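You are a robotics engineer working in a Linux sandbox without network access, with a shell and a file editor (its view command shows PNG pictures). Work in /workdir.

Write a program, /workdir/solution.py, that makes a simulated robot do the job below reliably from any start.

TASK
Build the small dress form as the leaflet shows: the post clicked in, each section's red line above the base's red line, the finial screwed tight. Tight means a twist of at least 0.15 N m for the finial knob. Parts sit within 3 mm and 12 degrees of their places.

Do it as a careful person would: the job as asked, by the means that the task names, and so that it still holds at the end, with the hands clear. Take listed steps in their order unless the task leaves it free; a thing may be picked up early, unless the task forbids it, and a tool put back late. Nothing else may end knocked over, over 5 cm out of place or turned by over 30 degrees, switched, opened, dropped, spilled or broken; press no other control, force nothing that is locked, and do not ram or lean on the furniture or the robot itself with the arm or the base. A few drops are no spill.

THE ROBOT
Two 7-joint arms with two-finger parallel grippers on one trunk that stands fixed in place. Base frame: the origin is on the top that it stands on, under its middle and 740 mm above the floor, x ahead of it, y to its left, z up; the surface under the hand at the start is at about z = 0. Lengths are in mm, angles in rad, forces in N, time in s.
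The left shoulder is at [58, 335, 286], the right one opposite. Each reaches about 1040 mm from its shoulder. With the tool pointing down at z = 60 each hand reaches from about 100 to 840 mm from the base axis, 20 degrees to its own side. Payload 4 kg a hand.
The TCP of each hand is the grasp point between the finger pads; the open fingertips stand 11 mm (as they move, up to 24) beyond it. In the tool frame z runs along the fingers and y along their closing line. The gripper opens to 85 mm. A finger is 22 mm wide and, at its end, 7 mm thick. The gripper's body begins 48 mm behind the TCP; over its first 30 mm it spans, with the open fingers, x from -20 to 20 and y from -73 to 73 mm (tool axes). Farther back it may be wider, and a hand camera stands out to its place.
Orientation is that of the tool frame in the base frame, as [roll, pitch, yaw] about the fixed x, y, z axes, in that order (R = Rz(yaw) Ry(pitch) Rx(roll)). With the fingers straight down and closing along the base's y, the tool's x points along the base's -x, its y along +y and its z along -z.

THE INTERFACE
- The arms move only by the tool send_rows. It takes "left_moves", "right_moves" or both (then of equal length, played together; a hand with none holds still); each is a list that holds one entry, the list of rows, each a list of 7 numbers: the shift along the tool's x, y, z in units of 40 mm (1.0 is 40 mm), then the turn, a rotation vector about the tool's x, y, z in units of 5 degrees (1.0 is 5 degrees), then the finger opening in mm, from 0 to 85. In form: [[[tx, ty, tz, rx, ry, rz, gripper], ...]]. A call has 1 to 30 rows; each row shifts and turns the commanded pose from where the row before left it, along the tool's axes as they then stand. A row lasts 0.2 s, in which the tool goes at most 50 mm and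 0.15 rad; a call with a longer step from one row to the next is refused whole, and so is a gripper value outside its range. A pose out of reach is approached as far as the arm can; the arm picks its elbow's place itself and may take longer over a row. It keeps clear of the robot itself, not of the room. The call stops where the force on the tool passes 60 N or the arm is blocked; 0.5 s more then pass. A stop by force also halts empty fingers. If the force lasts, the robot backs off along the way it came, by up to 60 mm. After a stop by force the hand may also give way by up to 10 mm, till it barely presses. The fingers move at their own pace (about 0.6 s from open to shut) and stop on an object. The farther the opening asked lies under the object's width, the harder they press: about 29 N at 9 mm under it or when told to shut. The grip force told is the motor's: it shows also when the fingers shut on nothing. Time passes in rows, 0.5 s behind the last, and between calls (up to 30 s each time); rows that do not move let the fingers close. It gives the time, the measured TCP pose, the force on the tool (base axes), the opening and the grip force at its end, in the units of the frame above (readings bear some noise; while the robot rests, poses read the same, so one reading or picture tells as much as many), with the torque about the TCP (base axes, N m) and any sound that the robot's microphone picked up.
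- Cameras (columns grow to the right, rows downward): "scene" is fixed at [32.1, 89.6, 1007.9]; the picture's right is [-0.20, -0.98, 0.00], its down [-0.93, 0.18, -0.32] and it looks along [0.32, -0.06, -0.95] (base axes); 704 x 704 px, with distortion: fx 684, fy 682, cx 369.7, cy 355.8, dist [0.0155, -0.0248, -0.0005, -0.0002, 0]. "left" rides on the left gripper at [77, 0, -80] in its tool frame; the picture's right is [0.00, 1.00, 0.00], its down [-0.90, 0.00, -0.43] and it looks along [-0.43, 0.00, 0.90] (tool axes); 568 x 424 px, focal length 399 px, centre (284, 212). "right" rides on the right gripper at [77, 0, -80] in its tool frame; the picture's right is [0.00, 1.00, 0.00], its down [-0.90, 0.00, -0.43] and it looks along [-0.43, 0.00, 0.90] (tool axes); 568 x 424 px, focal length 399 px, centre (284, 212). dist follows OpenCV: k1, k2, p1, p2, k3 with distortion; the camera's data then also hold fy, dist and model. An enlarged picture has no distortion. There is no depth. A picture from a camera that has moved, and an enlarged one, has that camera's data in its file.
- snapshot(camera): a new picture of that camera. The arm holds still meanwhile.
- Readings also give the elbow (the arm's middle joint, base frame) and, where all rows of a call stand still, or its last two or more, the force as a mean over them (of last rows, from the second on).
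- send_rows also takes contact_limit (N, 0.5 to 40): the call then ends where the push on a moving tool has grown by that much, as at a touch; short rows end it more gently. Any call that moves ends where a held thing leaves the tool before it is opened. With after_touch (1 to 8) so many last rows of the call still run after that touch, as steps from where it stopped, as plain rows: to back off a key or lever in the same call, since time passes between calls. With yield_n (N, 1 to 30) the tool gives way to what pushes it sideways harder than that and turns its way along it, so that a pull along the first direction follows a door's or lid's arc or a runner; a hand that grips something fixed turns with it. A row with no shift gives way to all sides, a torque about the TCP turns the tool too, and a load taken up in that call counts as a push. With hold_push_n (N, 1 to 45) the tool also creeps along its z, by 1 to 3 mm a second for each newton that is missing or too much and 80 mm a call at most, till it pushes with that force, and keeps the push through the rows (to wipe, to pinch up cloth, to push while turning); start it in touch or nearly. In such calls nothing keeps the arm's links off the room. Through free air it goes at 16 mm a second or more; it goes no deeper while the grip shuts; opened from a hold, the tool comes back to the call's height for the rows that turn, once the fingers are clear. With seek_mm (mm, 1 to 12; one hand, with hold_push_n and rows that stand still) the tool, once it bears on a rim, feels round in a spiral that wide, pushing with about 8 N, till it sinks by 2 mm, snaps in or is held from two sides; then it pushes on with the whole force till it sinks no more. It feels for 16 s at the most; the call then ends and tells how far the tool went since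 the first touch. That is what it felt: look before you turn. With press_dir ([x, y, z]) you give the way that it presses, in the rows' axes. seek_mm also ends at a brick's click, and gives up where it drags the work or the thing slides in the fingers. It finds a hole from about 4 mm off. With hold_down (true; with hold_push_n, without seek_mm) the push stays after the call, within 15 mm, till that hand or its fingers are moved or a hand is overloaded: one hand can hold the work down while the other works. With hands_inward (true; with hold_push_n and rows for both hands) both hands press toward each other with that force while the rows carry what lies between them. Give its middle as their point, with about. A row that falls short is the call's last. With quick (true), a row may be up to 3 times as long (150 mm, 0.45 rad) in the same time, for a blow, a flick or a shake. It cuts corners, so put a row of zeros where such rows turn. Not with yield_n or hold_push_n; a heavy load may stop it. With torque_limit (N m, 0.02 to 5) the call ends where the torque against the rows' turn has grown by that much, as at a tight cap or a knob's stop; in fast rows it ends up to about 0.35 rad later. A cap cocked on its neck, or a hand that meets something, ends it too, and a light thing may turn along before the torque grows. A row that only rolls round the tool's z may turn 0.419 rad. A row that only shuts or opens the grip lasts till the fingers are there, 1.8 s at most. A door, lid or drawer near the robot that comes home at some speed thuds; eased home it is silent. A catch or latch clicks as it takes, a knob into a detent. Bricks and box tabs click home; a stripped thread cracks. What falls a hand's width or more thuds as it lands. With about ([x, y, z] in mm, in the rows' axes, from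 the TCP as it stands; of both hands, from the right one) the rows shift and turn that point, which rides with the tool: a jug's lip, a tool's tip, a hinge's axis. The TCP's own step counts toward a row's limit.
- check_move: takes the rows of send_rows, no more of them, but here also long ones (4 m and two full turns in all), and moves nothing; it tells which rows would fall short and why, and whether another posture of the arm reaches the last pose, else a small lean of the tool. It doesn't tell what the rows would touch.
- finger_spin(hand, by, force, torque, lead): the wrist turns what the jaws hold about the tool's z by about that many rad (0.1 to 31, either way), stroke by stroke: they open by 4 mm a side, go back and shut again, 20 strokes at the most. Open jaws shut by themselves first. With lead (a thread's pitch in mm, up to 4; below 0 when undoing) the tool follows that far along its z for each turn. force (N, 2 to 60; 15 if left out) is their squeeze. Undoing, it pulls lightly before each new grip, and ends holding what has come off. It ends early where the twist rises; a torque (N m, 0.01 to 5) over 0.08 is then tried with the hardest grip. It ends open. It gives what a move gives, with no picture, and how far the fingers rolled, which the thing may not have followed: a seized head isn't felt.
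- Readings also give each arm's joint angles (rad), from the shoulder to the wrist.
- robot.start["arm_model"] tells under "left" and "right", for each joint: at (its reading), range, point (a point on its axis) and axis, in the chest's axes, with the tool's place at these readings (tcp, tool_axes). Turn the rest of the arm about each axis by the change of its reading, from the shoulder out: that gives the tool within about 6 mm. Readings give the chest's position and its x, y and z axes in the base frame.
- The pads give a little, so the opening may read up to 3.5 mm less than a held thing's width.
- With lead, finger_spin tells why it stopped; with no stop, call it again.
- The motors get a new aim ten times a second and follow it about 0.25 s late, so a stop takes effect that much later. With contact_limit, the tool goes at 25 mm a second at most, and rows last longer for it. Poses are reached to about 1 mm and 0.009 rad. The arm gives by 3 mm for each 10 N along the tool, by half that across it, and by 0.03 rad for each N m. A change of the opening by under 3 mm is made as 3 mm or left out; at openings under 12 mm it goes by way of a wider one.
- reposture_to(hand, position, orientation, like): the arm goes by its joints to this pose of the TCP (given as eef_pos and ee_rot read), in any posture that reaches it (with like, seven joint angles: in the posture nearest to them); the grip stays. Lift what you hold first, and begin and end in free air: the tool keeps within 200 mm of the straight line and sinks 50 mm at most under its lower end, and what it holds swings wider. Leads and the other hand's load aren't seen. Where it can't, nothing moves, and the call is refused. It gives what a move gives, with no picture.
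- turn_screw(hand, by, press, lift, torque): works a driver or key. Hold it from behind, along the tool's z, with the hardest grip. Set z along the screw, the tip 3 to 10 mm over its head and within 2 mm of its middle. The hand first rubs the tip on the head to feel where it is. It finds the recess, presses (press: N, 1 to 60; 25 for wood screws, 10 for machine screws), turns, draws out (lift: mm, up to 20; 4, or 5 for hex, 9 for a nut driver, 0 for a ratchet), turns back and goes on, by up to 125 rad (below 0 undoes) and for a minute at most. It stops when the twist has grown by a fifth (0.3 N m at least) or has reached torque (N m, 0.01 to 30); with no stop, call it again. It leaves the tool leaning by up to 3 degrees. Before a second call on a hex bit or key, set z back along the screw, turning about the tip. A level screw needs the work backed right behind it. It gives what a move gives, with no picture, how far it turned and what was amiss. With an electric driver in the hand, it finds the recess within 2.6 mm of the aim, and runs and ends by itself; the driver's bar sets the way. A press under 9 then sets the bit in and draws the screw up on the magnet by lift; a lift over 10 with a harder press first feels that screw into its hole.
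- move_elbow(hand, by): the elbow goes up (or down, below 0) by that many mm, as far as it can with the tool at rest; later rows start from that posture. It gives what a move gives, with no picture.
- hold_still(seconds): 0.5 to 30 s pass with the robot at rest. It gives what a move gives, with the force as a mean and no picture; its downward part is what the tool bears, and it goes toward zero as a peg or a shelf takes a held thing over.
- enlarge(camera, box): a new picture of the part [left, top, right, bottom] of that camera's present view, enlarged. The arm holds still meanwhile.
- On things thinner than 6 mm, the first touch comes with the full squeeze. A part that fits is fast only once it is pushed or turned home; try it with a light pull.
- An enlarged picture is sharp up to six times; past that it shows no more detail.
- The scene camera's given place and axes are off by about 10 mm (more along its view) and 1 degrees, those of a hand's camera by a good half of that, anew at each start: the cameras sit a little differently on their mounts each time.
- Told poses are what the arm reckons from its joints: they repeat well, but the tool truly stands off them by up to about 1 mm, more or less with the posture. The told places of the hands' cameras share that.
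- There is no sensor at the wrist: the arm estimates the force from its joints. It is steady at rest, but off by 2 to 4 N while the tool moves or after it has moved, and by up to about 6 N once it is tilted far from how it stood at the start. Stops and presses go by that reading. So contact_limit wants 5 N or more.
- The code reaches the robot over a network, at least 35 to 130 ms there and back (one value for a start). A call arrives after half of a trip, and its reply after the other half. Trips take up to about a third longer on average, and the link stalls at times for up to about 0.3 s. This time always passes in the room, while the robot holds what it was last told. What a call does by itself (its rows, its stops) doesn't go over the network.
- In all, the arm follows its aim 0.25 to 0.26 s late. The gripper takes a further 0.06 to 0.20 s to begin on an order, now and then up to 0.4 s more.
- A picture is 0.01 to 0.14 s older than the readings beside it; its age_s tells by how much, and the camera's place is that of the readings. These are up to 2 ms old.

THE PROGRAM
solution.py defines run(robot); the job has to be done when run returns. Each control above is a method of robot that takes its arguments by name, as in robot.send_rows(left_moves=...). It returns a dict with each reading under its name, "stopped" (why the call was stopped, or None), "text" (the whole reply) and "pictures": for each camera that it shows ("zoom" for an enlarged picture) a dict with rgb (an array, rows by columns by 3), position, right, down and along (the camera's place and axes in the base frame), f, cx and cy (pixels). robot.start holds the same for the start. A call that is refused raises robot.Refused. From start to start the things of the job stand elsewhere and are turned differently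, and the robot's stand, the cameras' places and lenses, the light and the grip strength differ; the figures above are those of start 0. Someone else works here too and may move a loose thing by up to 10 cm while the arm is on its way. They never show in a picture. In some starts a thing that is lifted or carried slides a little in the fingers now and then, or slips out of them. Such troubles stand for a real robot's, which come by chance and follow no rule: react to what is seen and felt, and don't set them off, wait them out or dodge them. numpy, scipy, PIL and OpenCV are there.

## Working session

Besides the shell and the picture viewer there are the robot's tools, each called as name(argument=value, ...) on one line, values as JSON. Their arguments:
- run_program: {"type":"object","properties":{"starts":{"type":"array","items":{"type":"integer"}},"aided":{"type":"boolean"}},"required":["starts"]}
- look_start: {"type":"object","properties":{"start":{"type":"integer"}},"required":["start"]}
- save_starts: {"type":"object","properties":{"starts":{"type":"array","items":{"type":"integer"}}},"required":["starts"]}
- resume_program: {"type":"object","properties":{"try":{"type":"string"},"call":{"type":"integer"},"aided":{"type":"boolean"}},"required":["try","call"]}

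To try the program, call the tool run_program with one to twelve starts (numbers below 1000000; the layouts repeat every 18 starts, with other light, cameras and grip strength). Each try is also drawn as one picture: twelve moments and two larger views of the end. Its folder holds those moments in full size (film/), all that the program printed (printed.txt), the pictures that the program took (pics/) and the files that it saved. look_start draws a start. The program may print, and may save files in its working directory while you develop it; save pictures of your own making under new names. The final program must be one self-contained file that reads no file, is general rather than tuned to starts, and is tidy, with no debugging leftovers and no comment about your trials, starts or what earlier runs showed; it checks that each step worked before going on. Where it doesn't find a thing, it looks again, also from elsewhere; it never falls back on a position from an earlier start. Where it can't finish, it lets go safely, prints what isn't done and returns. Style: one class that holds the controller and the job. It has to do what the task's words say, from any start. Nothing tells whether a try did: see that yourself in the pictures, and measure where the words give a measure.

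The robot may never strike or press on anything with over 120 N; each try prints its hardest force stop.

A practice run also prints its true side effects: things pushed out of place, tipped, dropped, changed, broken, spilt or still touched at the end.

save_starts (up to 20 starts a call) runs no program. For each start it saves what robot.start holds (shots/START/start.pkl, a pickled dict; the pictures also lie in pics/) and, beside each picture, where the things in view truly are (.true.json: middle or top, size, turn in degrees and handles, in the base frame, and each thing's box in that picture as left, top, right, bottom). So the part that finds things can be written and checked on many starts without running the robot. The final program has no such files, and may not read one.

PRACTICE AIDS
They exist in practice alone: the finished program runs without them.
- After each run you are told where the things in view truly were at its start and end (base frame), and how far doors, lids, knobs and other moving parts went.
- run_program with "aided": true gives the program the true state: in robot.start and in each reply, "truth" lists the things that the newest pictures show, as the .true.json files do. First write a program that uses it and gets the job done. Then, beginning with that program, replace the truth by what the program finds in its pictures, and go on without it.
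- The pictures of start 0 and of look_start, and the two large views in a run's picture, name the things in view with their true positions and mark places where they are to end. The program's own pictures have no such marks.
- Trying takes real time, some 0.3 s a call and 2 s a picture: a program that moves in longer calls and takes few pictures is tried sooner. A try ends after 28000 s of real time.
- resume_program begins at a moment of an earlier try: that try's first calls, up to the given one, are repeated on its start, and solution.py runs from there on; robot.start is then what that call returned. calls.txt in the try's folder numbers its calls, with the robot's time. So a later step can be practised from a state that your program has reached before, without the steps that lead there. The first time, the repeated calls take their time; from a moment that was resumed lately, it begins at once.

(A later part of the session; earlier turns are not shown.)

```bash
cd /workdir; cat c_arm.py d_look.py
```

```text
class DressFormBuilder:
    """Drives both arms, finds the parts with the hand cameras and stacks them on the base."""

    def __init__(self, robot):
        self.robot = robot
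        self.state = robot.start
        self.chest = np.array(robot.start["chest position"], float)
        self.links = {hand: {key: np.array(value, float) for key, value in robot.start["arm_model"][hand].items()}
                      for hand in HANDS}
        self.aim = {hand: self.reading(hand) for hand in HANDS}
        self.opening = {hand: 85.0 for hand in HANDS}
        self.mounts = {hand: np.eye(4) for hand in HANDS}
        self.table = {}
        self.sightings = np.zeros((2, *GRID_SHAPE))
        self.floor = np.zeros(GRID_SHAPE)
        self.room = np.zeros((0, 3))
        self.poses = {}
        self.built = []
        self.held = None

    # Kinematics and clearance

    def reading(self, hand):
        return frame(Rotation.from_euler("xyz", self.state[hand + "_ee_rot"]).as_matrix(), self.state[hand + "_eef_pos"])

    def joints(self, hand):
        return np.array(self.state[hand + "_joint angles"], float)

    def chain(self, hand, q):
        """Tool poses, joint points and joint axes for rows of joint angles."""
        links = self.links[hand]
        rotation, shift = np.tile(np.eye(3), (len(q), 1, 1)), np.tile(self.chest, (len(q), 1))
        points, axes = np.empty((2, len(q), 7, 3))
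        for i, (point, axis) in enumerate(zip(links["point"], unit(links["axis"]))):
            points[:, i], axes[:, i] = rotation @ point + shift, rotation @ axis
            angle, cross = (q[:, i] - links["at"][i])[:, None, None], np.cross(np.eye(3), axis)
            rotation = rotation @ (np.eye(3) + np.sin(angle) * cross + (1 - np.cos(angle)) * (cross @ cross))
            shift = points[:, i] - rotation @ point
        tools = np.tile(np.eye(4), (len(q), 1, 1))
        tools[:, :3, :3], tools[:, :3, 3] = rotation @ links["tool_axes"].T, rotation @ links["tcp"] + shift
        return tools, points, axes

    def solve(self, hand, q, goals, steps, afresh=False):
        """Joint angles for each goal, with the elbow high and the joints off their ends, and which of them fit."""
        low, high = self.links[hand]["range"].T
        for left in range(steps, -1, -1):
            tools, points, axes = self.chain(hand, q)
            turns = Rotation.from_matrix(goals[:, :3, :3] @ tools[:, :3, :3].transpose(0, 2, 1)).as_rotvec()
            miss = np.hstack([(goals[:, :3, 3] - tools[:, :3, 3]) / 400, turns])
            if not left:
                return q, norm(miss, axis=1) < 0.01
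            jacobian = np.concatenate([np.cross(axes, tools[:, None, :3, 3] - points) / 400, axes], 2)
            ease = -0.8 * np.clip((2 * q - low - high) / (high - low), -1, 1) ** 7
            ease[:, :3] += np.cross(axes[:, :3], points[:, 3:4] - points[:, :3])[..., 2] / 1500
            ease *= afresh and left > 2
            rest = miss[..., None] - jacobian.transpose(0, 2, 1) @ ease[..., None]
            move = ease + (jacobian @ np.linalg.solve(jacobian.transpose(0, 2, 1) @ jacobian + 1e-3 * np.eye(6), rest))[..., 0]
            q = q + move / np.maximum(1, np.abs(move).max(1, keepdims=True) / 0.6)
            if afresh:
                q[:, ::2] = (q[:, ::2] + np.pi) % (2 * np.pi) - np.pi
                q[:, 1::2] = np.clip(q[:, 1::2], low[1::2], high[1::2])

    def obstacles(self, hand, *skip):
        """Everything that this hand has to keep off, as a search tree."""
        other = HANDS[hand == "left"]
        points = self.chain(other, self.joints(other)[None])[1][0]
        balls = hand_balls(85)[30::2]
        arm = [np.linspace((*points[i], 50), (*points[i + 2], 50), 9) for i in (1, 3)]
        arm.append(np.column_stack([carry(self.aim[other], balls[:, :3]), balls[:, 3]]))
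        parts = [carry(pose, SHAPES[name].skin) for name, pose in self.poses.items() if name not in skip]
        return cKDTree(np.vstack([STAND, self.room, ball_points(np.vstack(arm)), *parts]))

    def hand_gap(self, tree, tools, balls):
        """How far the balls, carried by each tool pose, stay from things; negative where they touch the ground."""
        centres = carry(tools, balls[:, :3])
        gap = np.minimum(tree.query(centres, distance_upper_bound=100)[0], 100) - balls[:, 3]
        cells = np.moveaxis((centres[..., :2] - GRID) / CELL, -1, 0)
        over = centres[..., 2] - balls[:, 3] - ndimage.map_coordinates(self.floor, cells, order=0)
        return np.where(over < 1, np.minimum(gap, over - 1), gap).min(-1)

    def arm_gap(self, hand, tree, q):
        """How far the arm's links stay from things and its hand from its own upper arm."""
        tools, points, _ = self.chain(hand, q)
        shoulder, elbow, wrist = points[:, 1], points[:, 3], points[:, 5]
        upper = np.linspace(shoulder, elbow, 8, axis=1)
        links = np.hstack([upper[:, 4:], np.linspace(elbow, wrist, 6, axis=1)])
        gap = np.minimum(tree.query(links, distance_upper_bound=120)[0], links[..., 2]).min(1) - 62
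        own = carry(tools, [(0, 0, 0), (0, 0, -80), (70, 0, -120), (0, 0, -190)])
        return np.minimum(gap, norm(own[:, :, None] - upper[:, None], axis=3).min((1, 2)) - 110)

    def reach(self, hand, tree, routes):
        """For each route of tool poses: what it costs the arm to follow it, and the posture to begin in."""
        low, high = self.links[hand]["range"].T
        seeds = np.array([(-0.6 * SIDE[hand] - swivel, 0.5, swivel, 1.8, roll, pitch, 0)
                          for swivel in (-1, 0, 1) for roll in (-1, 1) for pitch in (-1, 1)] + [self.joints(hand)])
        goals = np.repeat(routes, len(seeds), 0)
        first, fits = self.solve(hand, np.tile(seeds, (len(routes), 1)), goals[:, 0], 22, afresh=True)
        live, q, cost = np.arange(len(first)), first, np.zeros(len(first))
        for i in range(routes.shape[1]):
            if i:
                q, fits = self.solve(hand, q, goals[live, i], 5)
            margin, gap = np.minimum(q - low, high - q), self.arm_gap(hand, tree, q)
            strain = (12 * (np.maximum(0.4 - margin, 0) ** 2).sum(1) + 4 * np.maximum(0.4 - np.abs(q[:, 5]), 0)
                      + 8 * np.maximum(0.8 - np.abs(q[:, 3]), 0)
                      + np.maximum(30 - gap, 0) / 20 + np.maximum(550 - self.chain(hand, q)[1][:, 3, 2], 0) / 150)
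            good = fits & (margin.min(1) > 0.05) & (gap > 0)
            cost[live] = np.where(good, np.maximum(cost[live], strain), np.inf)
            live, q = live[good], q[good]
            if not len(live):
                break
        cost = (cost + 0.06 * np.abs(first - self.joints(hand)).sum(1)).reshape(len(routes), -1)
        return cost.min(1), first.reshape(len(routes), -1, 7)[np.arange(len(routes)), cost.argmin(1)]

    def rate(self, hand, tree, routes, widths):
        """Like `reach`, for a bundle of routes per entry of `widths`; the hand has to pass clear at those widths."""
        dense = np.concatenate([routes[:, :, :1], *np.linspace(routes[:, :, :-1], routes[:, :, 1:], 5)[1:]], 2)
        gap = np.array([np.min([self.hand_gap(tree, tools, hand_balls(round(width))) for width in some], (0, 2))
                        for tools, some in zip(dense, widths)])
        cost, q, clear = np.full(gap.shape, np.inf), np.zeros((*gap.shape, 7)), gap > 0
        if clear.any():
            cost[clear], q[clear] = self.reach(hand, tree, routes[clear])
        return cost + 2 * (np.maximum(12 - gap, 0) / 12) ** 2, q

    # Motion

    def note(self, reply):
        """Takes in a reply, and notices when the held part has gone from the fingers."""
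        self.state = reply
        for hand in HANDS:
            gap = untwist(inv(self.aim[hand]) @ self.reading(hand))
            if norm(gap[:3]) > 2.5 or norm(gap[3:]) > 0.025:
                self.aim[hand] = self.reading(hand)
        if self.held and (reply[self.held.hand + "_width"] < 0.4 * self.held.width or "left the tool" in reply["text"]):
            self.held = None
            raise Mishap("it slipped out of the fingers")
        return reply

    def send(self, hand, rows, **options):
        return self.note(self.robot.send_rows(**{hand + "_moves": [rows]}, **options))

    def rest(self, hand, rows=1, **options):
        return self.send(hand, [[0, 0, 0, 0, 0, 0, self.opening[hand]]] * rows, **options)

    def jaws(self, hand, opening):
        self.opening[hand] = float(opening)
        return self.rest(hand)[hand + "_width"]

    def glide(self, hand, goal, stride=30.0, **options):
        """Moves the tool in a straight line; tells whether it got there."""
        way = untwist(inv(self.aim[hand]) @ goal)
        count = int(np.ceil(max(norm(way[:3]) / stride, norm(way[3:]) / 0.12, 1)))
        rows = [[*(turn(-way[3:] * i / count) @ way[:3] / count / 40), *np.degrees(way[3:]) / count / 5,
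                 self.opening[hand]] for i in range(count)]
        for i in range(0, count, 30):
            stopped = self.send(hand, np.array(rows[i:i + 30]).tolist(), **options)["stopped"]
            if stopped:
                self.aim[hand] = self.reading(hand)
                return False
        if norm(self.reading(hand)[:3, 3] - goal[:3, 3]) > 4:
            return False
        self.aim[hand] = goal
        return True

    def load_balls(self, hand):
        balls = hand_balls(round(self.state[hand + "_width"]))
        if self.held and self.held.hand == hand:
            skin = SHAPES[self.held.name].skin
            load = carry(self.held.pose, skin[thinned(skin, 14.0)])
            balls = np.vstack([balls, np.column_stack([load, np.full(len(load), 4.0)])])
        return balls

    def find_way(self, hand, goal):
        """Postures to pass through, joint by joint, so that arm, hand and load stay clear."""
        tree, balls, start = self.obstacles(hand), self.load_balls(hand), self.joints(hand)
        low, high = self.links[hand]["range"].T

        def gap(q):
            tools = self.chain(hand, q)[0]
            ground = (carry(tools, balls[:, :3])[..., 2] - balls[:, 3]).min(1) - 9
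            return np.min([self.hand_gap(tree, tools, balls), self.arm_gap(hand, tree, q), ground], 0)

        def clear(a, b):
            q = np.linspace(a, b, 3 + int(np.abs(b - a).sum() / 0.06))
            need = np.minimum(25, np.min([room - 3 + 12 * np.abs(q - end).sum(1) for end, room in ends], 0))
            return all((gap(q[part]) > need[part]).all() for part in (np.s_[2::6], np.s_[:]) if len(q[part]))

        def raised(q):
            goals = np.array([lift(height) @ self.chain(hand, q[None])[0][0] for height in (40, 100, 170, 260)])
            higher, fits = self.solve(hand, np.tile(q, (len(goals), 1)), goals, 8)
            return [[]] + [[up] for up in higher[fits] if (low < up).all() and (up < high).all() and clear(q, up)]

        ends = list(zip((start, goal), gap(np.array([start, goal]))))
        if clear(start, goal):
            return [start, goal]
        rng = np.random.default_rng(0)
        ways = []
        for outs, ins in itertools.product(raised(start), raised(goal)):
            a, b = (outs or [start])[0], (ins or [goal])[0]
            vias = np.clip((a + b) / 2 + rng.normal(size=(40, 7)) * np.linspace(0.1, 0.9, 40)[:, None], low + 0.1, high - 0.1)
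            ways += [[start, *outs, *via, *ins, goal] for via in [[], *vias[gap(vias) > 30, None]]]
        ways.sort(key=lambda way: np.abs(np.diff(way, axis=0)).sum() + 0.3 * len(way))
        return next((way for way in ways if all(map(clear, way, way[1:]))), None)

    def swing(self, hand, a, b, goal=None):
        """Goes by the joints from posture `a` to `b`, in parts short enough for the tool to keep a tame course."""
        tools = self.chain(hand, np.linspace(a, b, 9))[0]
        places = tools[:, :3, 3]
        tame = (norm(places - np.linspace(places[0], places[-1], 9), axis=1).max() < 70
                and places[:, 2].min() > places[[0, -1], 2].min() - 25 and np.abs(b - a).max() < 1.7)
        pose = tools[-1] if goal is None else goal
        if tame:
            try:
                reply = self.robot.reposture_to(hand=hand, position=pose[:3, 3].tolist(), like=b.tolist(),
                                                orientation=Rotation.from_matrix(pose[:3, :3]).as_euler("xyz").tolist())
                self.aim[hand] = pose
                return not self.note(reply)["stopped"] and np.abs(self.joints(hand) - b).max() < 0.6
            except self.robot.Refused:
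                if np.abs(b - a).max() < 0.3:
                    return False
        return self.swing(hand, a, (a + b) / 2) and self.swing(hand, (a + b) / 2, b, goal)

    def travel(self, hand, goals, cost, q):
        """Takes the tool through free air to the cheapest goal that it can get to, and tells which, or None."""
        for i in np.argsort(cost)[:3]:
            way = self.find_way(hand, q[i]) if np.isfinite(cost[i]) else None
            if way and all(self.swing(hand, a, b, goals[i] if b is way[-1] else None) for a, b in zip(way, way[1:])):
                return i
        return None

    def go_to_any(self, hand, goals, costs=0.0):
        routes = np.array(goals)[None, :, None]
        (cost,), (q,) = self.rate(hand, self.obstacles(hand), routes, [[self.state[hand + "_width"]]])
        return self.travel(hand, goals, cost + costs, q) is not None

    def picture(self, hand, point=None, radius=None):
        """A picture by the hand's camera, enlarged round `point` if one is given."""
        if point is None:
            shot = self.robot.snapshot(camera=hand)["pictures"][hand]
        else:
            x, y, z = carry(inv(self.aim[hand] @ LENS @ self.mounts[hand]), point)
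            size = np.array([284.0, 212.0])
            half = size * np.clip(399 * radius / max(z, 1) / 212, 1 / 6, 1)
            middle = np.clip(size + 399 * np.array([x, y]) / max(z, 1), half, 2 * size - half)
            box = np.round([*(middle - half), *(middle + half)]).astype(int).tolist()
            shot = self.robot.enlarge(camera=hand, box=box)["pictures"]["zoom"]
        axes = Rotation.from_matrix(np.column_stack([shot["right"], shot["down"], shot["along"]])).as_matrix()
        told = frame(axes, shot["position"])
        self.aim[hand] = told @ inv(LENS)
        return SimpleNamespace(rgb=shot["rgb"], tool=self.aim[hand], camera=told @ self.mounts[hand], f=shot["f"], cache={},
                               centre=np.array([shot["cx"], shot["cy"]]) - 0.5, width=self.state[hand + "_width"])

    # Looking

    def view(self, point, yaw, lean, distance):
        """The tool pose from which the camera looks at a point."""
        tool = leaning(yaw, lean)
        camera = tool @ LENS
        return frame(tool[:3, :3], point - camera[:3, 2] * distance - camera[:3, 3])

    def face(self, hand, point, yaw, lean, distance):
        """Aims the camera at a point, from about the direction given."""
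        ways = np.array(list(itertools.product((0, -20, 20, -45, 45, -75, 75), (0, -10, 10))))
        goals = [self.view(point, yaw + more, lean + up, distance) for more, up in ways]
        return self.go_to_any(hand, goals, np.abs(ways) @ (0.04, 0.1))

    def park(self, hand):
        if abs(self.aim[hand][1, 3]) < 440 or self.aim[hand][2, 3] < 400:
            self.go_to_any(hand, [leaning(-yaw * SIDE[hand], 0, (250, 470 * SIDE[hand], 430)) for yaw in (0, 60, 120)])

    def look(self, hand, point=None, radius=None):
        """A picture with the material of each pixel."""
        shot = self.picture(hand, point, radius)
        if hand not in self.table:
            self.table[hand] = table_colour(shot)
        shot.labels = np.where(unmasked(shot), materials(shot, self.table[hand]), UNSEEN)
        shot.labels[[0, -1]] = shot.labels[:, [0, -1]] = UNSEEN
        return shot

    def map_room(self, shots):
        """Places the leaflet, which leans back from its lower edge, and keeps the arms off the walls round it."""
        sheets = []
        for shot in shots:
            areas = ndimage.label(ndimage.binary_opening(np.isin(shot.labels, (PAPER, STEEL)), np.ones((7, 7))))[0]
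            white = np.bincount(areas.ravel(), (shot.labels == PAPER).ravel()) > 1500
            paper = rays(shot, np.argwhere(white[areas] & (areas > 0))[:, ::-1], 0)
            paper = paper[(paper[:, 0] > 280) & (np.abs(paper[:, 1]) < 420)]
            if len(paper) > 1000:
                turned = {angle: carry(spun(-angle), paper) for angle in range(-12, 13)}
                edges = {angle: points[points[:, 0] < np.percentile(points[:, 0], 0.2) + 15] for angle, points in turned.items()}
                angle = max(edges, key=lambda angle: len(edges[angle]))
                x, y, _ = edges[angle].T
                sheet = sheet_points((np.percentile(x, 10) - 4, y.min() - 8, 0), (0, np.ptp(y) + 16, 0), (135, 0, 265), 10)
                sheets.append(carry(spun(angle), sheet))
        if not sheets:
            raise Unfinished("the leaflet is not in sight")
        leaflet = np.vstack(sheets)
        self.room = np.vstack([leaflet, sheet_points((leaflet[:, 0].mean() + 120, -900, 0), (0, 1800, 0), (0, 0, 1000), 20),
                               sheet_points((-100, min(leaflet[:, 1].min() - 400, -600), 0), (1000, 0, 0), (0, 0, 1000), 20)])

    def map_ground(self, shots):
        """Adds what the pictures show of the boards and of the cloth that lies about."""
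        cells = np.dstack([*(np.indices(GRID_SHAPE) * CELL + GRID[:, None, None]), np.full(GRID_SHAPE, 5.0)])
        for shot in shots:
            self.sightings += [labels_at(shot, cells) == material for material in (TABLE, WOOD)]
        nearest = ndimage.distance_transform_edt(self.sightings.sum(0) == 0, return_distances=False, return_indices=True)
        board = ndimage.binary_opening((self.sightings[1] > self.sightings[0])[tuple(nearest)], np.ones((9, 9)))
        self.floor = BOARD * ndimage.binary_dilation(board, np.ones((5, 5)))
        space = np.array([cells[::5, ::5] + UP * height for height in (5, 35, 65, 95)])
        seen = np.array([labels_at(shot, space) for shot in shots])
        cloth = (seen == BLUE).any(0) & np.isin(seen, (BLUE, STEEL, BLACK, UNSEEN)).all(0) & ((seen != UNSEEN).sum(0) > 1)
        self.room = np.vstack([self.room, space[np.logical_and.accumulate(ndimage.binary_opening(cloth, np.ones((1, 3, 3))))]])

    def loose(self):
        return [name for name in ORDER if name not in self.built]

    def covers(self, name):
        """The other fitted parts, which may hide some of this one, in its own frame."""
        fitted = self.built if name in ("base", *self.built) else []
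        return [(other, inv(self.poses[name]) @ self.poses[other]) for other in fitted if other != name]

    def place(self, name, pose):
        """Notes where a part is. The base stands level, and what is built on it goes along."""
        if name == "base":
            pose = frame(at=pose[:3, 3] * [1, 1, 0]) @ spun(np.degrees(np.arctan2(pose[1, 0], pose[0, 0])))
            self.poses.update({other: pose @ relative for other, relative in self.covers(name)})
        self.poses[name] = pose

    def calibrate(self, hand):
        """Finds how the camera sits on the hand, from views of the base all round; tells whether they agree."""
        middle, views = carry(self.poses["base"], 20 * UP), []
        for yaw, lean, distance in ((150, 25, 400), (150, 0, 270), (90, 0, 270), (30, 0, 270), (-30, 0, 270), (-60, -20, 300)):
            if self.face(hand, middle, -SIDE[hand] * yaw, lean, distance):
                shot = self.picture(hand, middle, 100)
                pose, score = fit("base", self.poses["base"], [shot], (15, 15, 15, 2, 2, 5), (16, 10, 6, 3, 2, 1.2, 1))
                if score > 0.35:
                    views.append((shot.tool @ LENS, inv(shot.camera) @ pose @ lift(20)))
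        if len(views) < 4:
            return False

        def misses(x):
            base = inv(frame(turn(UP * x[8]) @ self.poses["base"][:3, :3], (x[6], x[7], 20)))
            gaps = np.array([untwist(base @ told @ twist(x[:6]) @ seen) for told, seen in views])
            return np.concatenate([(gaps * [1, 1, 0.5, 50, 50, 100]).ravel(), x[:6] * np.repeat([0.05, 25], 3)])

        answer = least_squares(misses, [0] * 6 + [*middle[:2], 0], loss="soft_l1", f_scale=0.5)
        self.mounts[hand] = twist(answer.x[:6])
        self.place("base", frame(turn(UP * answer.x[8]) @ self.poses["base"][:3, :3], (*answer.x[6:8], 0)))
        return np.sort(np.abs(answer.fun[:-6]).reshape(-1, 6).max(1))[-2] < 2.5

    def survey(self, middle, yaw, names):
        """Looks at the table round `middle` from above and from two sides, and tells which of the parts it finds."""
        hand = HANDS[int(middle[1] < 0)]
        self.park(HANDS[hand == "left"])
        if not self.face(hand, np.array([*middle[:2], 0.0]), yaw, 25, 620):
            return []
        wide = [self.look(hand)]
        tree, marks = self.obstacles(hand, *(ORDER if "base" in names else self.loose()), "base"), []
        for kind in ([name for name in kind if name in names] for kind in KINDS):
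            for name in kind:
                for place in places(name, wide[0], tree, len(kind) + 1):
                    if all(mark.kind != kind or norm(mark.place - place) > SHAPES[name].span for mark in marks):
                        radius = 1.1 * SHAPES[name].span + 22
                        marks.append(SimpleNamespace(kind=kind, place=place, radius=radius, shots=[self.look(hand, place, radius)]))
        if marks and "base" not in names:
            for side in (90 * SIDE[hand], -90 * SIDE[hand]):
                if self.face(hand, np.mean([mark.place for mark in marks], 0), side, -10, 480):
                    wide.append(self.look(hand))
                    for mark in marks:
                        if labels_at(wide[-1], mark.place) != UNSEEN:
                            mark.shots.append(self.look(hand, mark.place, mark.radius))
            self.map_ground(wide)
        results = [(*recognise(name, mark.place, mark.shots, self.covers(name)), name) for mark in marks for name in mark.kind]
        found = {}
        for score, pose, name in sorted(results, key=lambda result: -result[0]):
            at = carry(pose, SHAPES[name].middle)
            if score > 0.42 and name not in found and at[2] < 75 and all(norm(at - other) > 20 for other in found.values()):
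                lowest = carry(pose, SHAPES[name].skin)[:, 2].min()
                sunk = BOARD * (lowest > BOARD / 2) - lowest
                found[name] = at
                self.place(name, lift(sunk * (abs(sunk) < 4 and name != "post")) @ pose)
        return list(found)

    def search(self, wanted, near=None):
        """Looks over the table, first round `near`, until it has seen the wanted parts."""
        wanted = set(wanted)
        stations = [((x, side * y), side * yaw) for x, y, yaw in ((310, 240, 0), (260, 380, -60), (400, 330, 0), (270, 60, -90))
                    for side in (1, -1)]
        if near is not None:
            near = np.clip(near[:2], (260, -420), (420, 420))
            stations = [(near, 0), (near, -90 * np.sign(near[1])), *sorted(stations, key=lambda station: norm(near - station[0]))]
        for middle, yaw in stations:
            names = [name for kind in KINDS if wanted & set(kind) for name in kind if name not in self.built]
            wanted -= set(self.survey(middle, yaw, names))
            if not wanted:
                return
        raise Unfinished("cannot find the " + " and the ".join(sorted(wanted)))

    def get_bearings(self):
        """Maps the room, finds the base, calibrates both cameras on it and finds the other parts."""
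        for hand in HANDS:
            self.glide(hand, lift(max(0, 420 - self.aim[hand][2, 3])) @ self.aim[hand])
        self.room = np.vstack([sheet_points((570, -900, 0), (0, 1800, 0), (0, 0, 1000), 20),
                               sheet_points((0, -900, 280), (0, 1800, 0), (600, 0, 0), 20)])
        shots = []
        for hand in HANDS:
            self.park(HANDS[hand == "left"])
            self.face(hand, np.array([330, 200 * SIDE[hand], 0]), 0, 25, 620)
            shots.append(self.look(hand))
        self.map_room(shots)
        self.search(["base"], np.array([300, -10]))
        for hand in HANDS[::-1]:
            self.park(HANDS[hand == "left"])
            if not self.calibrate(hand):
                self.search(["base"], self.poses["base"][:3, 3])
                self.calibrate(hand)
        for hand, shot in zip(HANDS, shots):
            shot.camera = shot.camera @ self.mounts[hand]
        self.map_room(shots)
        found = self.survey((310, 240), 0, SECTIONS) + self.survey((310, -240), 0, ("post", "disc", "finial"))
        if set(ORDER) - set(found):
            self.search(set(ORDER) - set(found), np.array([260, 380 if set(SECTIONS) - set(found) else -380]))
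        cradle = carry(self.poses["post"], list(itertools.product((-14, 0, 14), [0], (35, 122, 200))))
        self.room = np.vstack([self.room, cradle[cradle[:, 2] > 22], cradle[cradle[:, 2] > 22] - 10 * UP])
```

```bash
cd /workdir; cat e_job.py
```

```text
    def close_up(self, hand, name, pose):
        shape = SHAPES[name]
        return self.picture(hand, carry(pose, shape.middle), 1.15 * shape.span + 8)

    def stereo(self, hand, point, radius):
        """Two pictures of a place, from either side of where the hand stands."""
        start, shots = self.aim[hand], []
        for side in (-20, 20):
            self.glide(hand, start @ frame(at=(0, side, 0)), 14)
            shots.append(self.picture(hand, point, radius))
        return shots

    def measure(self, name, pose, shots, doubt, covers=()):
        """Fits a part's pose to pictures, starting `doubt` mm or so from it."""
        swing = min(15, 70 * doubt / SHAPES[name].span)
        reaches = [reach for reach in (12, 8, 5, 3, 2, 1.5, 1, 1) if reach <= 2 * doubt]
        return fit(name, pose, shots, (doubt, doubt, doubt, swing, swing, 1.5 * doubt), reaches, covers)

    # Planning

    def seat(self, name):
        """Where a part sits in the finished form."""
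        below = ORDER[1:ORDER.index(name)]
        return self.poses["base"] @ lift(SOCKET_FLOOR + COLLAR * (name != "post") + sum(SHAPES[part].height for part in below))

    def entry(self, name):
        """How far over its seat a part is clear of what it goes into or onto."""
        return (SOCKET_RIM if name == "post" else SOCKET_FLOOR + SHAPES["post"].height) - self.seat(name)[2, 3]

    def rate_grips(self, hand, name, choice, places, rise, taking):
        """Cost and posture for each grip at each place, to take the part up there or to put it down."""
        routes = np.array([[[lift(rise) @ tool, lift(rise / 2) @ tool, tool, tool @ lift(-BACK_OFF)]
                            for tool in places @ grip.pose] for grip in choice])
        return self.rate(hand, self.obstacles(hand, name), routes[:, :, ::-1] if taking else routes,
                         [(grip.width, grip.gape) for grip in choice])

    def free_spots(self, name, near):
        """Flat, free places where a part can be set down, the nearest first."""
        radius = SHAPES[name].radii.max()
        size = int(2 * (radius + 10) / CELL)
        flat = ndimage.maximum_filter(self.floor, size) == ndimage.minimum_filter(self.floor, size)
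        cells = np.argwhere((flat & (self.sightings.sum(0) > 0))[::8, ::8]) * 8
        spots = np.column_stack([cells * CELL + GRID, self.floor[tuple(cells.T)]])
        spots = spots[(np.abs(spots[:, :2] - (340, 0)) < (180, 450)).all(1)]
        spots = spots[self.obstacles("left", name).query(spots + 20 * UP)[0] > radius + 35]
        chosen = []
        for spot in spots[np.argsort(norm(spots - near, axis=1))]:
            if all(norm(spot - other) > 75 for other in chosen):
                chosen.append(spot)
        return np.array(chosen[:12])

    def standing_places(self, name, hand, grip):
        """Places to stand a part up, from which this hand can take it by this grip, and their costs."""
        pose, round_part = self.poses[name], len(SYMMETRY[name]) > 1
        spots = self.free_spots(name, pose[:3, 3])
        places = np.array([frame(at=spot) @ yaw for spot in spots for yaw in ROUND[::2]])
        costs = self.rate_grips(hand, name, [grip], places, 60, True)[0].reshape(len(spots), -1)
        costs[:] = costs.min(1, keepdims=True) if round_part else costs
        costs = (costs + norm(spots - pose[:3, 3], axis=1)[:, None] / 400).ravel()
        tilts = [np.eye(4)]
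        if not round_part and pose[2, 2] < 0.7:
            tilts += [spun(angle, axis) for axis in ((1, 0, 0), (0, 1, 0)) for angle in (-40, -32, 32, 40)]
        tilts = np.array([lift(-carry(tilt, SHAPES[name].skin)[:, 2].min()) @ tilt for tilt in tilts])
        good = np.argsort(costs)[:84 if round_part else 24]
        return (places[good, None] @ tilts).reshape(-1, 4, 4), (costs[good, None] + 8 * (1 - tilts[:, 2, 2])).ravel()

    def lying_places(self, name):
        """Places to lay a part down as it lies, but handier, and their costs."""
        shape, pose, (turns, heights) = SHAPES[name], self.poses[name], rests(name)
        handy = np.array([380, 150 * np.sign(pose[1, 3]), 0])
        rest = (turns[:, 2, :3] @ pose[2, :3]).argmax()
        lying = lift(heights[rest]) @ turns[rest] @ ROUND[:1 if name in SECTIONS else None:6]
        places = np.vstack([frame(at=spot) @ yaw @ lying for spot in self.free_spots(name, handy)[:6] for yaw in ROUND[::3]])
        gaps = self.obstacles("left", name).query(carry(places, shape.skin[::20]))[0].min(1)
        return places, np.where(gaps > 20, norm(places[:, :3, 3] - handy, axis=1) / 100, np.inf)

    def plan(self, name, shunned):
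        """The next leg for a part: hand, grip, and where to set it down for a new grip (None: onto the form)."""
        choice, turns = grips(name), SYMMETRY[name]
        costs = np.array([grip.cost for grip in choice])
        fitting = np.array([grip.pose[2, 2] < (-0.99 if name == "finial" else 0) for grip in choice])
        take, put = {}, {}
        for hand in HANDS:
            take[hand] = self.rate_grips(hand, name, choice, self.poses[name] @ turns, 60, True)[0].min(1) + costs
            take[hand] += [2 * shunned.count((hand, i)) for i in range(len(choice))]
            put[hand] = np.full(len(choice), np.inf)
            put[hand][fitting] = self.rate_grips(hand, name, list(itertools.compress(choice, fitting)),
                                                 self.seat(name) @ turns, self.entry(name) + 25, False)[0].min(1)
        legs = [(cost, hand, i, None) for hand in HANDS for i, cost in enumerate(take[hand] + put[hand])]
        least, last_hand, last = min((cost, hand, i) for hand in HANDS for i, cost in enumerate(put[hand] + costs))
        for detour in (2, 8)[name == "post":]:
            if min(leg[0] for leg in legs) > least + detour + 2:
                places, onward = self.standing_places(name, last_hand, choice[last]) if detour == 2 else self.lying_places(name)
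                for hand in HANDS:
                    for i in filter(lambda i: np.isfinite(take[hand][i]), np.argsort(take[hand])[:5]):
                        row = self.rate_grips(hand, name, [choice[i]], places, 60, False)[0][0] + onward
                        legs.append((take[hand][i] + row.min() + least + detour, hand, i, places[row.argmin()]))
        cost, *leg = min(legs, key=lambda leg: leg[0])
        if np.isinf(cost):
            raise Mishap("no hand can get at it")
        return leg

    # Handling

    def nudge(self, hand, goal, stride, limit):
        """Glides on through a passing rise of force, but not against a lasting one; tells whether it got there."""
        if self.glide(hand, goal, stride, contact_limit=limit):
            return True
        self.glide(hand, frame(at=3 * unit(self.aim[hand][:3, 3] - goal[:3, 3])) @ self.aim[hand], 3)
        return self.glide(hand, goal, stride, contact_limit=limit)

    def take(self, hand, name, grip):
        """Picks a part up, looking at it again on the way in."""
        pose, shape = self.poses[name], SHAPES[name]
        (cost,), (q,) = self.rate_grips(hand, name, [grip], pose @ SYMMETRY[name], 60, True)
        self.jaws(hand, grip.gape)
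        way = self.travel(hand, pose @ SYMMETRY[name] @ grip.pose @ lift(-BACK_OFF), cost, q)
        if way is None:
            raise Mishap("the way to it is barred")
        pose = pose @ SYMMETRY[name][way]
        shots = self.stereo(hand, carry(pose, shape.middle), 1.15 * shape.span + 12)
        for back, doubt in ((30, 4), (0, 2), (0, 1.5)):
            pose, score = self.measure(name, pose, shots, doubt)
            if score < 0.33 or norm(carry(pose, shape.middle) - carry(self.poses[name], shape.middle)) > 12:
                raise Mishap("it is no longer where it was")
            if back and not self.glide(hand, pose @ grip.pose @ lift(-BACK_OFF), 14):
                raise Mishap("it is out of reach")
            if not self.nudge(hand, pose @ grip.pose @ lift(-back), 5, 10):
                raise Mishap("something is in the fingers' way")
            if doubt > 1.5:
                shots.append(self.close_up(hand, name, pose))
                if self.measure(name, pose, shots[-1:], 2)[1] < 0.25:
                    raise Mishap("it is no longer where it was")
        width = self.jaws(hand, 0)
        if not -9 < width - grip.width < 4:
            raise Mishap("the fingers did not close on it")
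        if name in SECTIONS:
            self.jaws(hand, width + 3)
        self.held = SimpleNamespace(hand=hand, name=name, grip=grip, width=width, origin=pose, score=0.0,
                                    pose=inv(self.aim[hand]) @ pose)
        del self.poses[name]
        self.glide(hand, lift(60) @ self.aim[hand], 10)
        self.check_hold()

    def check_hold(self):
        """Measures how the held part sits in the fingers, where it may have slid."""
        held = self.held
        shots = [self.close_up(held.hand, held.name, self.aim[held.hand] @ held.pose)]
        tool = self.aim[held.hand]
        pose, score = self.measure(held.name, tool @ held.pose, shots, 2)
        if score < max(0.8 * held.score, 0.4):
            slides = [frame(at=(x, 0, z)) @ spun(angle, (0, 1, 0)) for x in (-6, 0, 6) for z in (0, 8) for angle in (-12, 0, 12)]
            pose, score = max([(pose, score), *(self.measure(held.name, tool @ slide @ held.pose, shots, 4) for slide in slides)],
                              key=lambda result: result[1])
        if score < 0.25:
            raise Mishap("it does not sit in the fingers as it should")
        moved = norm(carry(pose, (0, 0, 0)) - carry(tool @ held.pose, (0, 0, 0)))
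        held.pose, held.score = inv(tool) @ pose, score
        return moved

    def bring(self, places, rise):
        """Carries the held part to `rise` over the easiest of the places, and tells which that is."""
        held = self.held
        grip = SimpleNamespace(pose=inv(held.pose), width=held.grip.width, gape=held.grip.gape)
        (cost,), (q,) = self.rate_grips(held.hand, held.name, [grip], lift(1.5) @ places, rise, False)
        way = self.travel(held.hand, lift(rise + 1.5) @ places @ grip.pose, cost, q)
        if way is None:
            raise Mishap("the way on is barred")
        return places[way]

    def steer(self, pose, stride, limit):
        """Moves the held part straight to a pose; tells whether it got there without touching."""
        return self.nudge(self.held.hand, pose @ inv(self.held.pose), stride, limit)

    def carried(self):
        return self.reading(self.held.hand) @ self.held.pose

    def press(self, force, **options):
        """Pushes the held part straight down, and tells what the robot reports."""
        hand = self.held.hand
        reply = self.rest(hand, 3, hold_push_n=force, press_dir=(-self.aim[hand][2, :3]).tolist(), **options)
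        self.aim[hand] = self.reading(hand)
        return reply["text"]

    def release(self):
        held, self.held = self.held, None
        self.poses[held.name] = self.aim[held.hand] @ held.pose
        self.withdraw(held.hand, held.grip.gape)

    def withdraw(self, hand, gape):
        self.jaws(hand, gape)
        self.glide(hand, self.aim[hand] @ lift(-BACK_OFF), 12)

    def stand(self, place):
        """Sets the held part down on the table or a board."""
        self.bring(place[None], 60)
        self.check_hold()
        if self.steer(lift(5) @ place, 5, 10):
            self.steer(lift(-5) @ place, 0.8, 5)
        self.release()

    # The steps of the leaflet

    def click_post(self):
        hand, entry = self.held.hand, self.entry("post")
        turned = inv(self.poses["base"]) @ self.bring(self.seat("post") @ SYMMETRY["post"], entry + 40)
        for _ in range(3):
            self.check_hold()
            shots = self.stereo(hand, carry(self.poses["base"], 20 * UP), 90)
            base, score = fit("base", self.poses["base"], shots, (3, 3, 1, 0.1, 0.1, 1), (5, 3, 2, 1.5, 1))
            if score < 0.3:
                raise Mishap("the base is no longer where it was")
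            self.place("base", base)
            self.steer(lift(entry + 15) @ base @ turned, 8, 10)
            self.check_hold()
            self.steer(lift(entry + 3) @ base @ turned, 4, 10)
            heard = self.press(15, seek_mm=4)
            if self.carried()[2, 3] < SOCKET_RIM - 8:
                heard += self.press(30)
                if "snap" not in heard:
                    heard += self.press(42)
                if "snap" in heard or self.carried()[2, 3] < SOCKET_FLOOR + 0.5:
                    self.release()
                    return self.seat("post")
            self.glide(hand, lift(entry + 25) @ self.aim[hand], 6)
        raise Mishap("the post does not go into the base")

    def aim_at_post(self, seat):
        """The seat, moved to where the tip of the post is seen from the carrying hand."""
        held, post = self.held, self.poses["post"]
        shots = self.stereo(held.hand, carry(post, UP * 222), 40)
        covers = self.covers("post") + [(held.name, inv(post) @ shot.tool @ held.pose) for shot in shots]
        pose, score = fit("post", post, shots, (2, 2, 1, 0.05, 0.05, 0.5), (5, 3, 2, 1.5, 1, 1), covers)
        if score < 0.3:
            raise Mishap("the post is no longer where it was")
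        return frame(at=(carry(pose, UP * 230) - carry(post, UP * 230)) * [1, 1, 0]) @ seat

    def thread(self, name):
        """Lowers the held part over the post until it rests on its seat."""
        hand, entry = self.held.hand, self.entry(name)
        nominal = self.bring(self.seat(name) @ SYMMETRY[name], entry + 25)
        for _ in range(3):
            seat = self.aim_at_post(nominal)
            self.check_hold()
            self.steer(lift(entry + 20) @ seat, 8, 10)
            self.check_hold()
            self.steer(lift(entry + 3) @ seat, 4, 8)
            if name == "finial":
                return self.screw(seat)
            home = max(2, entry - STUD - 8)
            for _ in range(3):
                if self.carried()[2, 3] < seat[2, 3] + home + 2 or self.steer(lift(home) @ seat, 1.5, 6):
                    break
                self.press(8, seek_mm=3)
                seat = frame(at=(self.carried() - seat)[:3, 3] * [1, 1, 0]) @ seat
            if self.carried()[2, 3] < seat[2, 3] + home + 2:
                if self.carried()[2, 3] > seat[2, 3] + 6:
                    self.steer(lift(5) @ seat, 4, 12)
                self.glide(hand, lift(-4) @ seat @ inv(self.held.pose), 1, contact_limit=7)
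                self.release()
                return self.seat(name)
            self.glide(hand, lift(seat[2, 3] + entry + 25 - self.carried()[2, 3]) @ self.aim[hand], 6)
        raise Mishap("it does not go onto the post")

    def spin(self, hand, by, torque):
        reply = self.note(self.robot.finger_spin(hand=hand, by=by, force=15, lead=1.0, torque=torque))
        self.aim[hand] = self.reading(hand)
        return "rose to the torque" in reply["text"]

    def screw(self, seat):
        """Sets the held finial on the stud and turns it until it is tight."""
        held = self.held
        self.steer(lift(-1) @ seat, 0.7, 5)
        if self.carried()[2, 3] > seat[2, 3] + 8.5:
            self.press(8, seek_mm=3)
        if self.carried()[2, 3] > seat[2, 3] + 8.5:
            self.glide(held.hand, lift(30) @ self.aim[held.hand], 6)
            raise Mishap("the finial does not find the stud")
        self.held = None
        tight = any(self.spin(held.hand, 25, 0.21) for _ in range(4))
        self.spin(held.hand, 3, 0.3)
        self.poses["finial"] = self.aim[held.hand] @ held.pose
        self.withdraw(held.hand, held.grip.gape)
        if not tight:
            raise Mishap("the finial does not come tight")
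        return seat

    def seated(self, hand, name):
        """Whether the camera finds the part in its place on the form."""
        seat, shape = self.seat(name), SHAPES[name]
        shots = self.stereo(hand, carry(seat, shape.middle), 1.15 * shape.span + 12)
        covers = [(other, inv(seat) @ self.poses[other]) for other in ("base", *self.built)]
        pose, score = self.measure(name, seat, shots, 2.5, covers)
        off = untwist(inv(seat) @ pose)
        return score > 0.3 and norm(carry(pose, shape.middle) - carry(seat, shape.middle)) < 3 and norm(off[3:]) < 0.17

    def recover(self, hand, name):
        """Empties the hand, gets it clear and finds the base and the part anew."""
        near = self.poses.get(name, self.aim[hand])[:3, 3]
        if self.held:
            near = self.held.origin[:3, 3]
            self.put_back()
        self.withdraw(hand, max(self.opening[hand], 60))
        self.search(["base"], self.poses["base"][:3, 3])
        self.poses.pop(name, None)
        self.search([name], near)

    def put_back(self):
        held = self.held
        try:
            if self.go_to_any(held.hand, [lift(60) @ held.origin @ held.grip.pose]):
                self.glide(held.hand, held.origin @ held.grip.pose, 3, contact_limit=7)
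                self.release()
        except Mishap:
            pass

    def install(self, name):
        """Gets one part onto the form, by way of the table where it needs a new grip."""
        shunned, hand = [], HANDS[int(self.poses[name][1, 3] < 0)]
        for _ in range(10):
            try:
                hand, choice, place = self.plan(name, shunned)
                self.park(HANDS[hand == "left"])
                self.take(hand, name, grips(name)[choice])
                if place is not None:
                    self.stand(place)
                    if place[2, 2] < 0.99:
                        self.search([name], place[:3, 3])
                    continue
                self.poses[name] = self.click_post() if name == "post" else self.thread(name)
                if not self.seated(hand, name):
                    print("NOT SEATED", name)
                self.built.append(name)
                return
            except Mishap as mishap:
                print(f"{name}: {mishap}; trying again")
                self.recover(hand, name)
        raise Unfinished(f"the {name} would not go on")

    def build(self):
        self.get_bearings()
        for name in ORDER:
            self.install(name)
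        for hand in HANDS:
            self.park(hand)
```

```bash
cd /workdir; cat tw.py e8.py f12.py; ls runs | tail -30
```

```text
import pickle, time
np.set_printoptions(precision=2,suppress=True,linewidth=200)
NAMES={'dress form base':'base','form post':'post','neck disc':'disc','finial knob':'finial',**{n+' section':n for n in SECTIONS}}
def true_pose(name,t):
    R=spun(t['yaw'])
    if name=='post' and t['tilt']>45: R=R@spun(90,(1,0,0))
    if name=='finial' and t['tilt']>45: R=R@spun(t['tilt'],(0,1,0))
    return frame(at=t['centre'])@R@lift(-SHAPES[name].height/2)
def true_world(b,T):
    b.poses={NAMES[n]:true_pose(NAMES[n],t) for n,t in T.items() if n in NAMES}
    xy=np.moveaxis(np.indices(GRID_SHAPE),0,-1)*CELL+GRID; room=[]
    for n,t in T.items():
        if 'board' in n:
            l=(xy-t['centre'][:2])@spun(t['yaw'])[:2,:2]; b.floor[(np.abs(l)<np.array(t['size'][:2])/2+4).all(-1)]=9
        if 'leaflet' in n:
            u,s=np.meshgrid(np.linspace(-210,210,43),np.linspace(0,1,30)); 
            room.append(carry(frame(at=[*t['centre'][:2],0])@spun(t['yaw']),np.column_stack([u.ravel(),-96.5+135*s.ravel(),265*s.ravel()])))
            y,z=np.meshgrid(np.arange(-900,900,20),np.arange(0,1000,20)); room.append(np.column_stack([y.ravel()*0+t['centre'][0]+93,y.ravel(),z.ravel()]))
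        if 'shorts' in n:
            c=np.array(t['corners'],float); u,v=[a.ravel()[:,None] for a in np.meshgrid(*[np.linspace(0,1,20)]*2)]
            p=(c[0]*(1-u)+c[1]*u)*(1-v)+(c[3]*(1-u)+c[2]*u)*v
            room+=[p*[1,1,0]+UP*z for z in (20,60,100)]
    x,z=np.meshgrid(np.arange(-100,900,20),np.arange(0,1000,20)); room.append(np.column_stack([x.ravel(),x.ravel()*0+T['post parts board']['centre'][1]-445,z.ravel()]))
    b.room=np.vstack(room)

TR=[]
def say(*a): TR.append(' '.join(str(x) for x in a))
def extra(r): return [l[:260] for l in r['text'].split('\n') if l and not any(l.startswith(k) for k in('chest','left_','right_','time_s','left joints','right joints','truth','head pan'))]
def brief(b,h,tag=''):
    r=b.state; say(' ',tag,'t',r['time_s'],h,r[h+'_eef_pos'],'F',r[h+'_force'],'w',r[h+'_width'],r[h+'_finger_force'],'q',r[h+'_joint angles'])
def draw(name,pose,shot,covers=()):
    im=np.ascontiguousarray(shot.rgb).copy()
    tc=inv(shot.camera)@pose; P,_,K=outline(SHAPES[name],inv(tc)[:3,3],covers); L=carry(tc,P)
    for uv,kind in zip(pixels(shot,L[L[:,2]>20]),K[L[:,2]>20]):
        if np.abs(uv).max()<3000: cv2.circle(im,tuple(int(round(x*16)) for x in uv),14,[(0,255,255),(0,255,0),(255,255,0),(255,0,255)][kind],-1,cv2.LINE_AA,4)
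    return im
def sheet(ims,out,cols=3):
    from PIL import Image
    ims=[cv2.resize(i,(ims[0].shape[1],ims[0].shape[0])) for i in ims]; ims+=[ims[0]*0]*(-len(ims)%cols)
    Image.fromarray(np.vstack([np.hstack(ims[i:i+cols]) for i in range(0,len(ims),cols)])).save(out)
def desc(p):
    yaw=np.degrees(np.arctan2(p[0,1],-p[1,1])); R=(spun(-yaw)@p); return f'y{yaw:.0f} L{np.degrees(np.arctan2(R[0,2],-R[2,2])):.0f} {p[:3,3].round()}'
def pd(name,p): return f"{carry(p,UP*SHAPES[name].height/2).round(1)} tilt {np.degrees(np.arccos(np.clip(p[2,2],-1,1))):.1f} yaw {np.degrees(np.arctan2(p[1,0],p[0,0])):.1f}"
def deg(p): return untwist(p)*[1,1,1,57.3,57.3,57.3]
LOG=[]
def log(tag,name,pose,shot,score,covers=()):
    im=draw(name,pose,shot,covers); cv2.putText(im,f'{len(LOG)} {tag} {score:.2f}',(5,26),0,.9,(255,255,0),2); LOG.append(cv2.resize(im,(426,318),interpolation=cv2.INTER_AREA))
def flush():
    for i in range(0,len(LOG),12): sheet(LOG[i:i+12],f'log{i//12}.png',4)
    open('trace.txt','w').write('\n'.join(TR)+'\n')
def dump(b): return {k:v for k,v in vars(b).items() if k not in('robot','state','links','chest')}
def save(b,f='state.pkl'): pickle.dump(dump(b),open(f,'wb'))
def load_shot(path,width,mount=np.eye(4)):
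    import json
    from PIL import Image
    j=json.load(open(path+'.json')); axes=Rotation.from_matrix(np.column_stack([j['right'],j['down'],j['along']])).as_matrix(); told=frame(axes,j['position'])
    return SimpleNamespace(rgb=np.array(Image.open(path+'.png').convert('RGB')),tool=told@inv(LENS),camera=told@mount,f=j['f'],cache={},centre=np.array([j['cx'],j['cy']])-.5,width=width)
class Spy:
    def __init__(s,r): s.r=r; s.start=r.start; s.Refused=r.Refused; s.n=0; s.T={t['name']:t for t in r.start.get('truth',[])}; s.t=0
    def __getattr__(s,k):
        def f(**kw):
            s.n+=1
            try: r=getattr(s.r,k)(**kw)
            except s.Refused as e: say('     ! refused',k,str(e)[:200]); raise
            s.t=r.get('time_s',s.t); x=extra(r) if k not in('snapshot','enlarge') else []
            if x or r.get('stopped'): say('     !',s.n,s.t,k,x or r['stopped'])
            for t in r.get('truth',[]): s.T[t['name']]=t
            return r
        return f
def trace(*names):
    for n in names:
        def w(s,*a,_f=getattr(DressFormBuilder,n),_n=n,**k):
            show=lambda x: x if isinstance(x,(str,int,float,list,tuple,bool,np.bool_)) or x is None else x.round() if getattr(x,'ndim',0)==1 else '.'
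            say(f'[{s.robot.n} t{s.robot.t:.0f}]',_n,*map(show,a)); r=_f(s,*a,**k)
            if r is not None: say('   ->',_n,show(r))
            return r
        setattr(DressFormBuilder,n,w)
_rec=recognise
def recognise(name,place,shots,covers=()):
    s,p=_rec(name,place,shots,covers)
    if s>.33: say('    rec',name,len(shots),round(s,2),pd(name,p))
    return s,p
def data(n):
    import glob
    return pickle.load(open(glob.glob(f'/workdir/runs/*_start{n}/data.pkl')[0],'rb'))
COLS=np.array([(0,110,0),(255,200,150),(150,150,0),(220,100,40),(120,0,120),(255,230,0),(255,0,0),(0,0,0),(0,200,255),(230,230,230),(0,0,255),(90,90,90)],np.uint8)
def plot(b,T=None):
    im=np.dstack([b.floor*12+60*(b.sightings.sum(0)>0)]*3).astype(np.uint8); px=lambda p:((np.atleast_2d(p)[:,:2]-GRID)/CELL).round().astype(int).clip(0,np.array(GRID_SHAPE)-1).T
    im[tuple(px(b.room))]=(80,160,255)
    for n,p in b.poses.items(): im[tuple(px(carry(p,SHAPES[n].skin)))]=COLS[SHAPES[n].paint]
    im=np.ascontiguousarray(im)
    for n,t in (T or {}).items():
        if 'size' in t and ('board' in n or 'leaflet' in n):
            c=carry(frame(at=t['centre'])@spun(t['yaw']),np.array([(1,1,0),(1,-1,0),(-1,-1,0),(-1,1,0)])*t['size']/2); cv2.polylines(im,[px(c).T[:,::-1].astype(np.int32)],True,(0,255,0),1)
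        if 'corners' in t: cv2.polylines(im,[px(np.array(t['corners'])).T[:,::-1].astype(np.int32)],True,(0,255,0),1)
    return im[50:420,90:810][::-1,::-1]
trace('survey','search','take','bring','stand','click_post','thread','screw','seated','recover','put_back','install','spin')
D=DressFormBuilder
_fit=fit
def fit(name,pose,shots,slack,reaches,covers=()):
    import sys
    p,s=_fit(name,pose,shots,slack,reaches,covers); who=sys._getframe(1).f_code.co_name
    if who=='measure': who=sys._getframe(2).f_code.co_name
    if who not in('settle','<listcomp>','<genexpr>','calibrate'):
        m=frame(at=SHAPES[name].middle); say('    fit',len(LOG),who,name,len(shots),f'{s:.2f}',deg(inv(pose@m)@p@m),pd(name,p)); log(who,name,p,shots[-1],s,covers)
    return p,s
def wrap(n,after):
    f=getattr(D,n)
    def w(s,*a,**k):
        r=f(s,*a,**k); after(s,r,*a,**k); return r
    setattr(D,n,w)
wrap('plan',lambda s,r,name,sh:say('  plan',r[0],desc(grips(name)[r[1]].pose),'w',round(grips(name)[r[1]].width,1),None if r[2] is None else pd(name,r[2])))
wrap('jaws',lambda s,r,h,o:say('    jaws',round(o,1),r,s.state[h+'_finger_force']))
wrap('press',lambda s,r,*a,**k:say('    press',a,k,s.carried()[:3,3],s.state[s.held.hand+'_force']))
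wrap('steer',lambda s,r,p,*a:say('    steer',r,p[:3,3],s.carried()[:3,3]-p[:3,3],s.state[s.held.hand+'_force']))
_rel=D.release
def rel(s): say('    release',s.carried()[:3,3],s.state[s.held.hand+'_force']); _rel(s)
D.release=rel
_ins=D.install
def ins(s,name):
    save(s,f'state_{name}.pkl'); _ins(s,name)
    for k,t in s.robot.T.items():
        if NAMES.get(k)==name: say('TRUE',name,t['centre'],t['yaw'],t['tilt'],'want',pd(name,s.seat(name)))
D.install=ins
def print(*a): say('PRINT',*a)
def run(robot):
    import traceback
    r=Spy(robot); b=DressFormBuilder(r); t0=time.process_time()
    try: b.build()
    except Exception: say(traceback.format_exc())
    finally: say('END calls',r.n,'t',r.t,'cpu',round(time.process_time()-t0),b.built); save(b); flush()
class Fake:
    def __init__(s,n): s.start=pickle.load(open(f'shots/{n}/start.pkl','rb'))
def offline(n,st):
    b=DressFormBuilder(Fake(n)); vars(b).update(pickle.load(open(st,'rb')))
    for h in HANDS:
        g=leaning(-60*SIDE[h],0,(250,470*SIDE[h],430)); c,q=b.reach(h,cKDTree(STAND),g[None,None]); b.state=dict(b.state); b.state[h+'_joint angles']=q[0]; b.aim[h]=g
    return b
if __name__=='__main__':
  for n in ORDER: print(n,len(grips(n)),sorted({round(g.width) for g in grips(n)}))
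  for n in (3,5,8):
    b=offline(n,f'runs/024_start{n}/state.pkl'); o=[]
    for name in ORDER:
        t0=time.time()
        for k in range(4):
            try: h,i,pl=b.plan(name,[])
            except Mishap as e: o.append(f'{name} FAIL'); break
            o.append(f"{name[:3]} {h[0]} {desc(grips(name)[i].pose).split('[')[0]}"+('' if pl is None else f'@{pl[:3,3].round()}')+f' {time.time()-t0:.0f}s')
            if pl is None: break
            b.poses[name]=pl
        b.poses[name]=b.seat(name); b.built.append(name)
    print(n,' | '.join(o))
017_start0
018_start0
019_start0
020_start0
021_start0
022_start108
022_start109
022_start110
022_start111
022_start112
022_start113
022_start114
022_start115
022_start116
022_start117
022_start118
022_start119
023_start0
023_start14
023_start3
023_start8
024_start1
024_start11
024_start13
024_start3
024_start5
024_start8
025_start1
025_start2
025_start4
```

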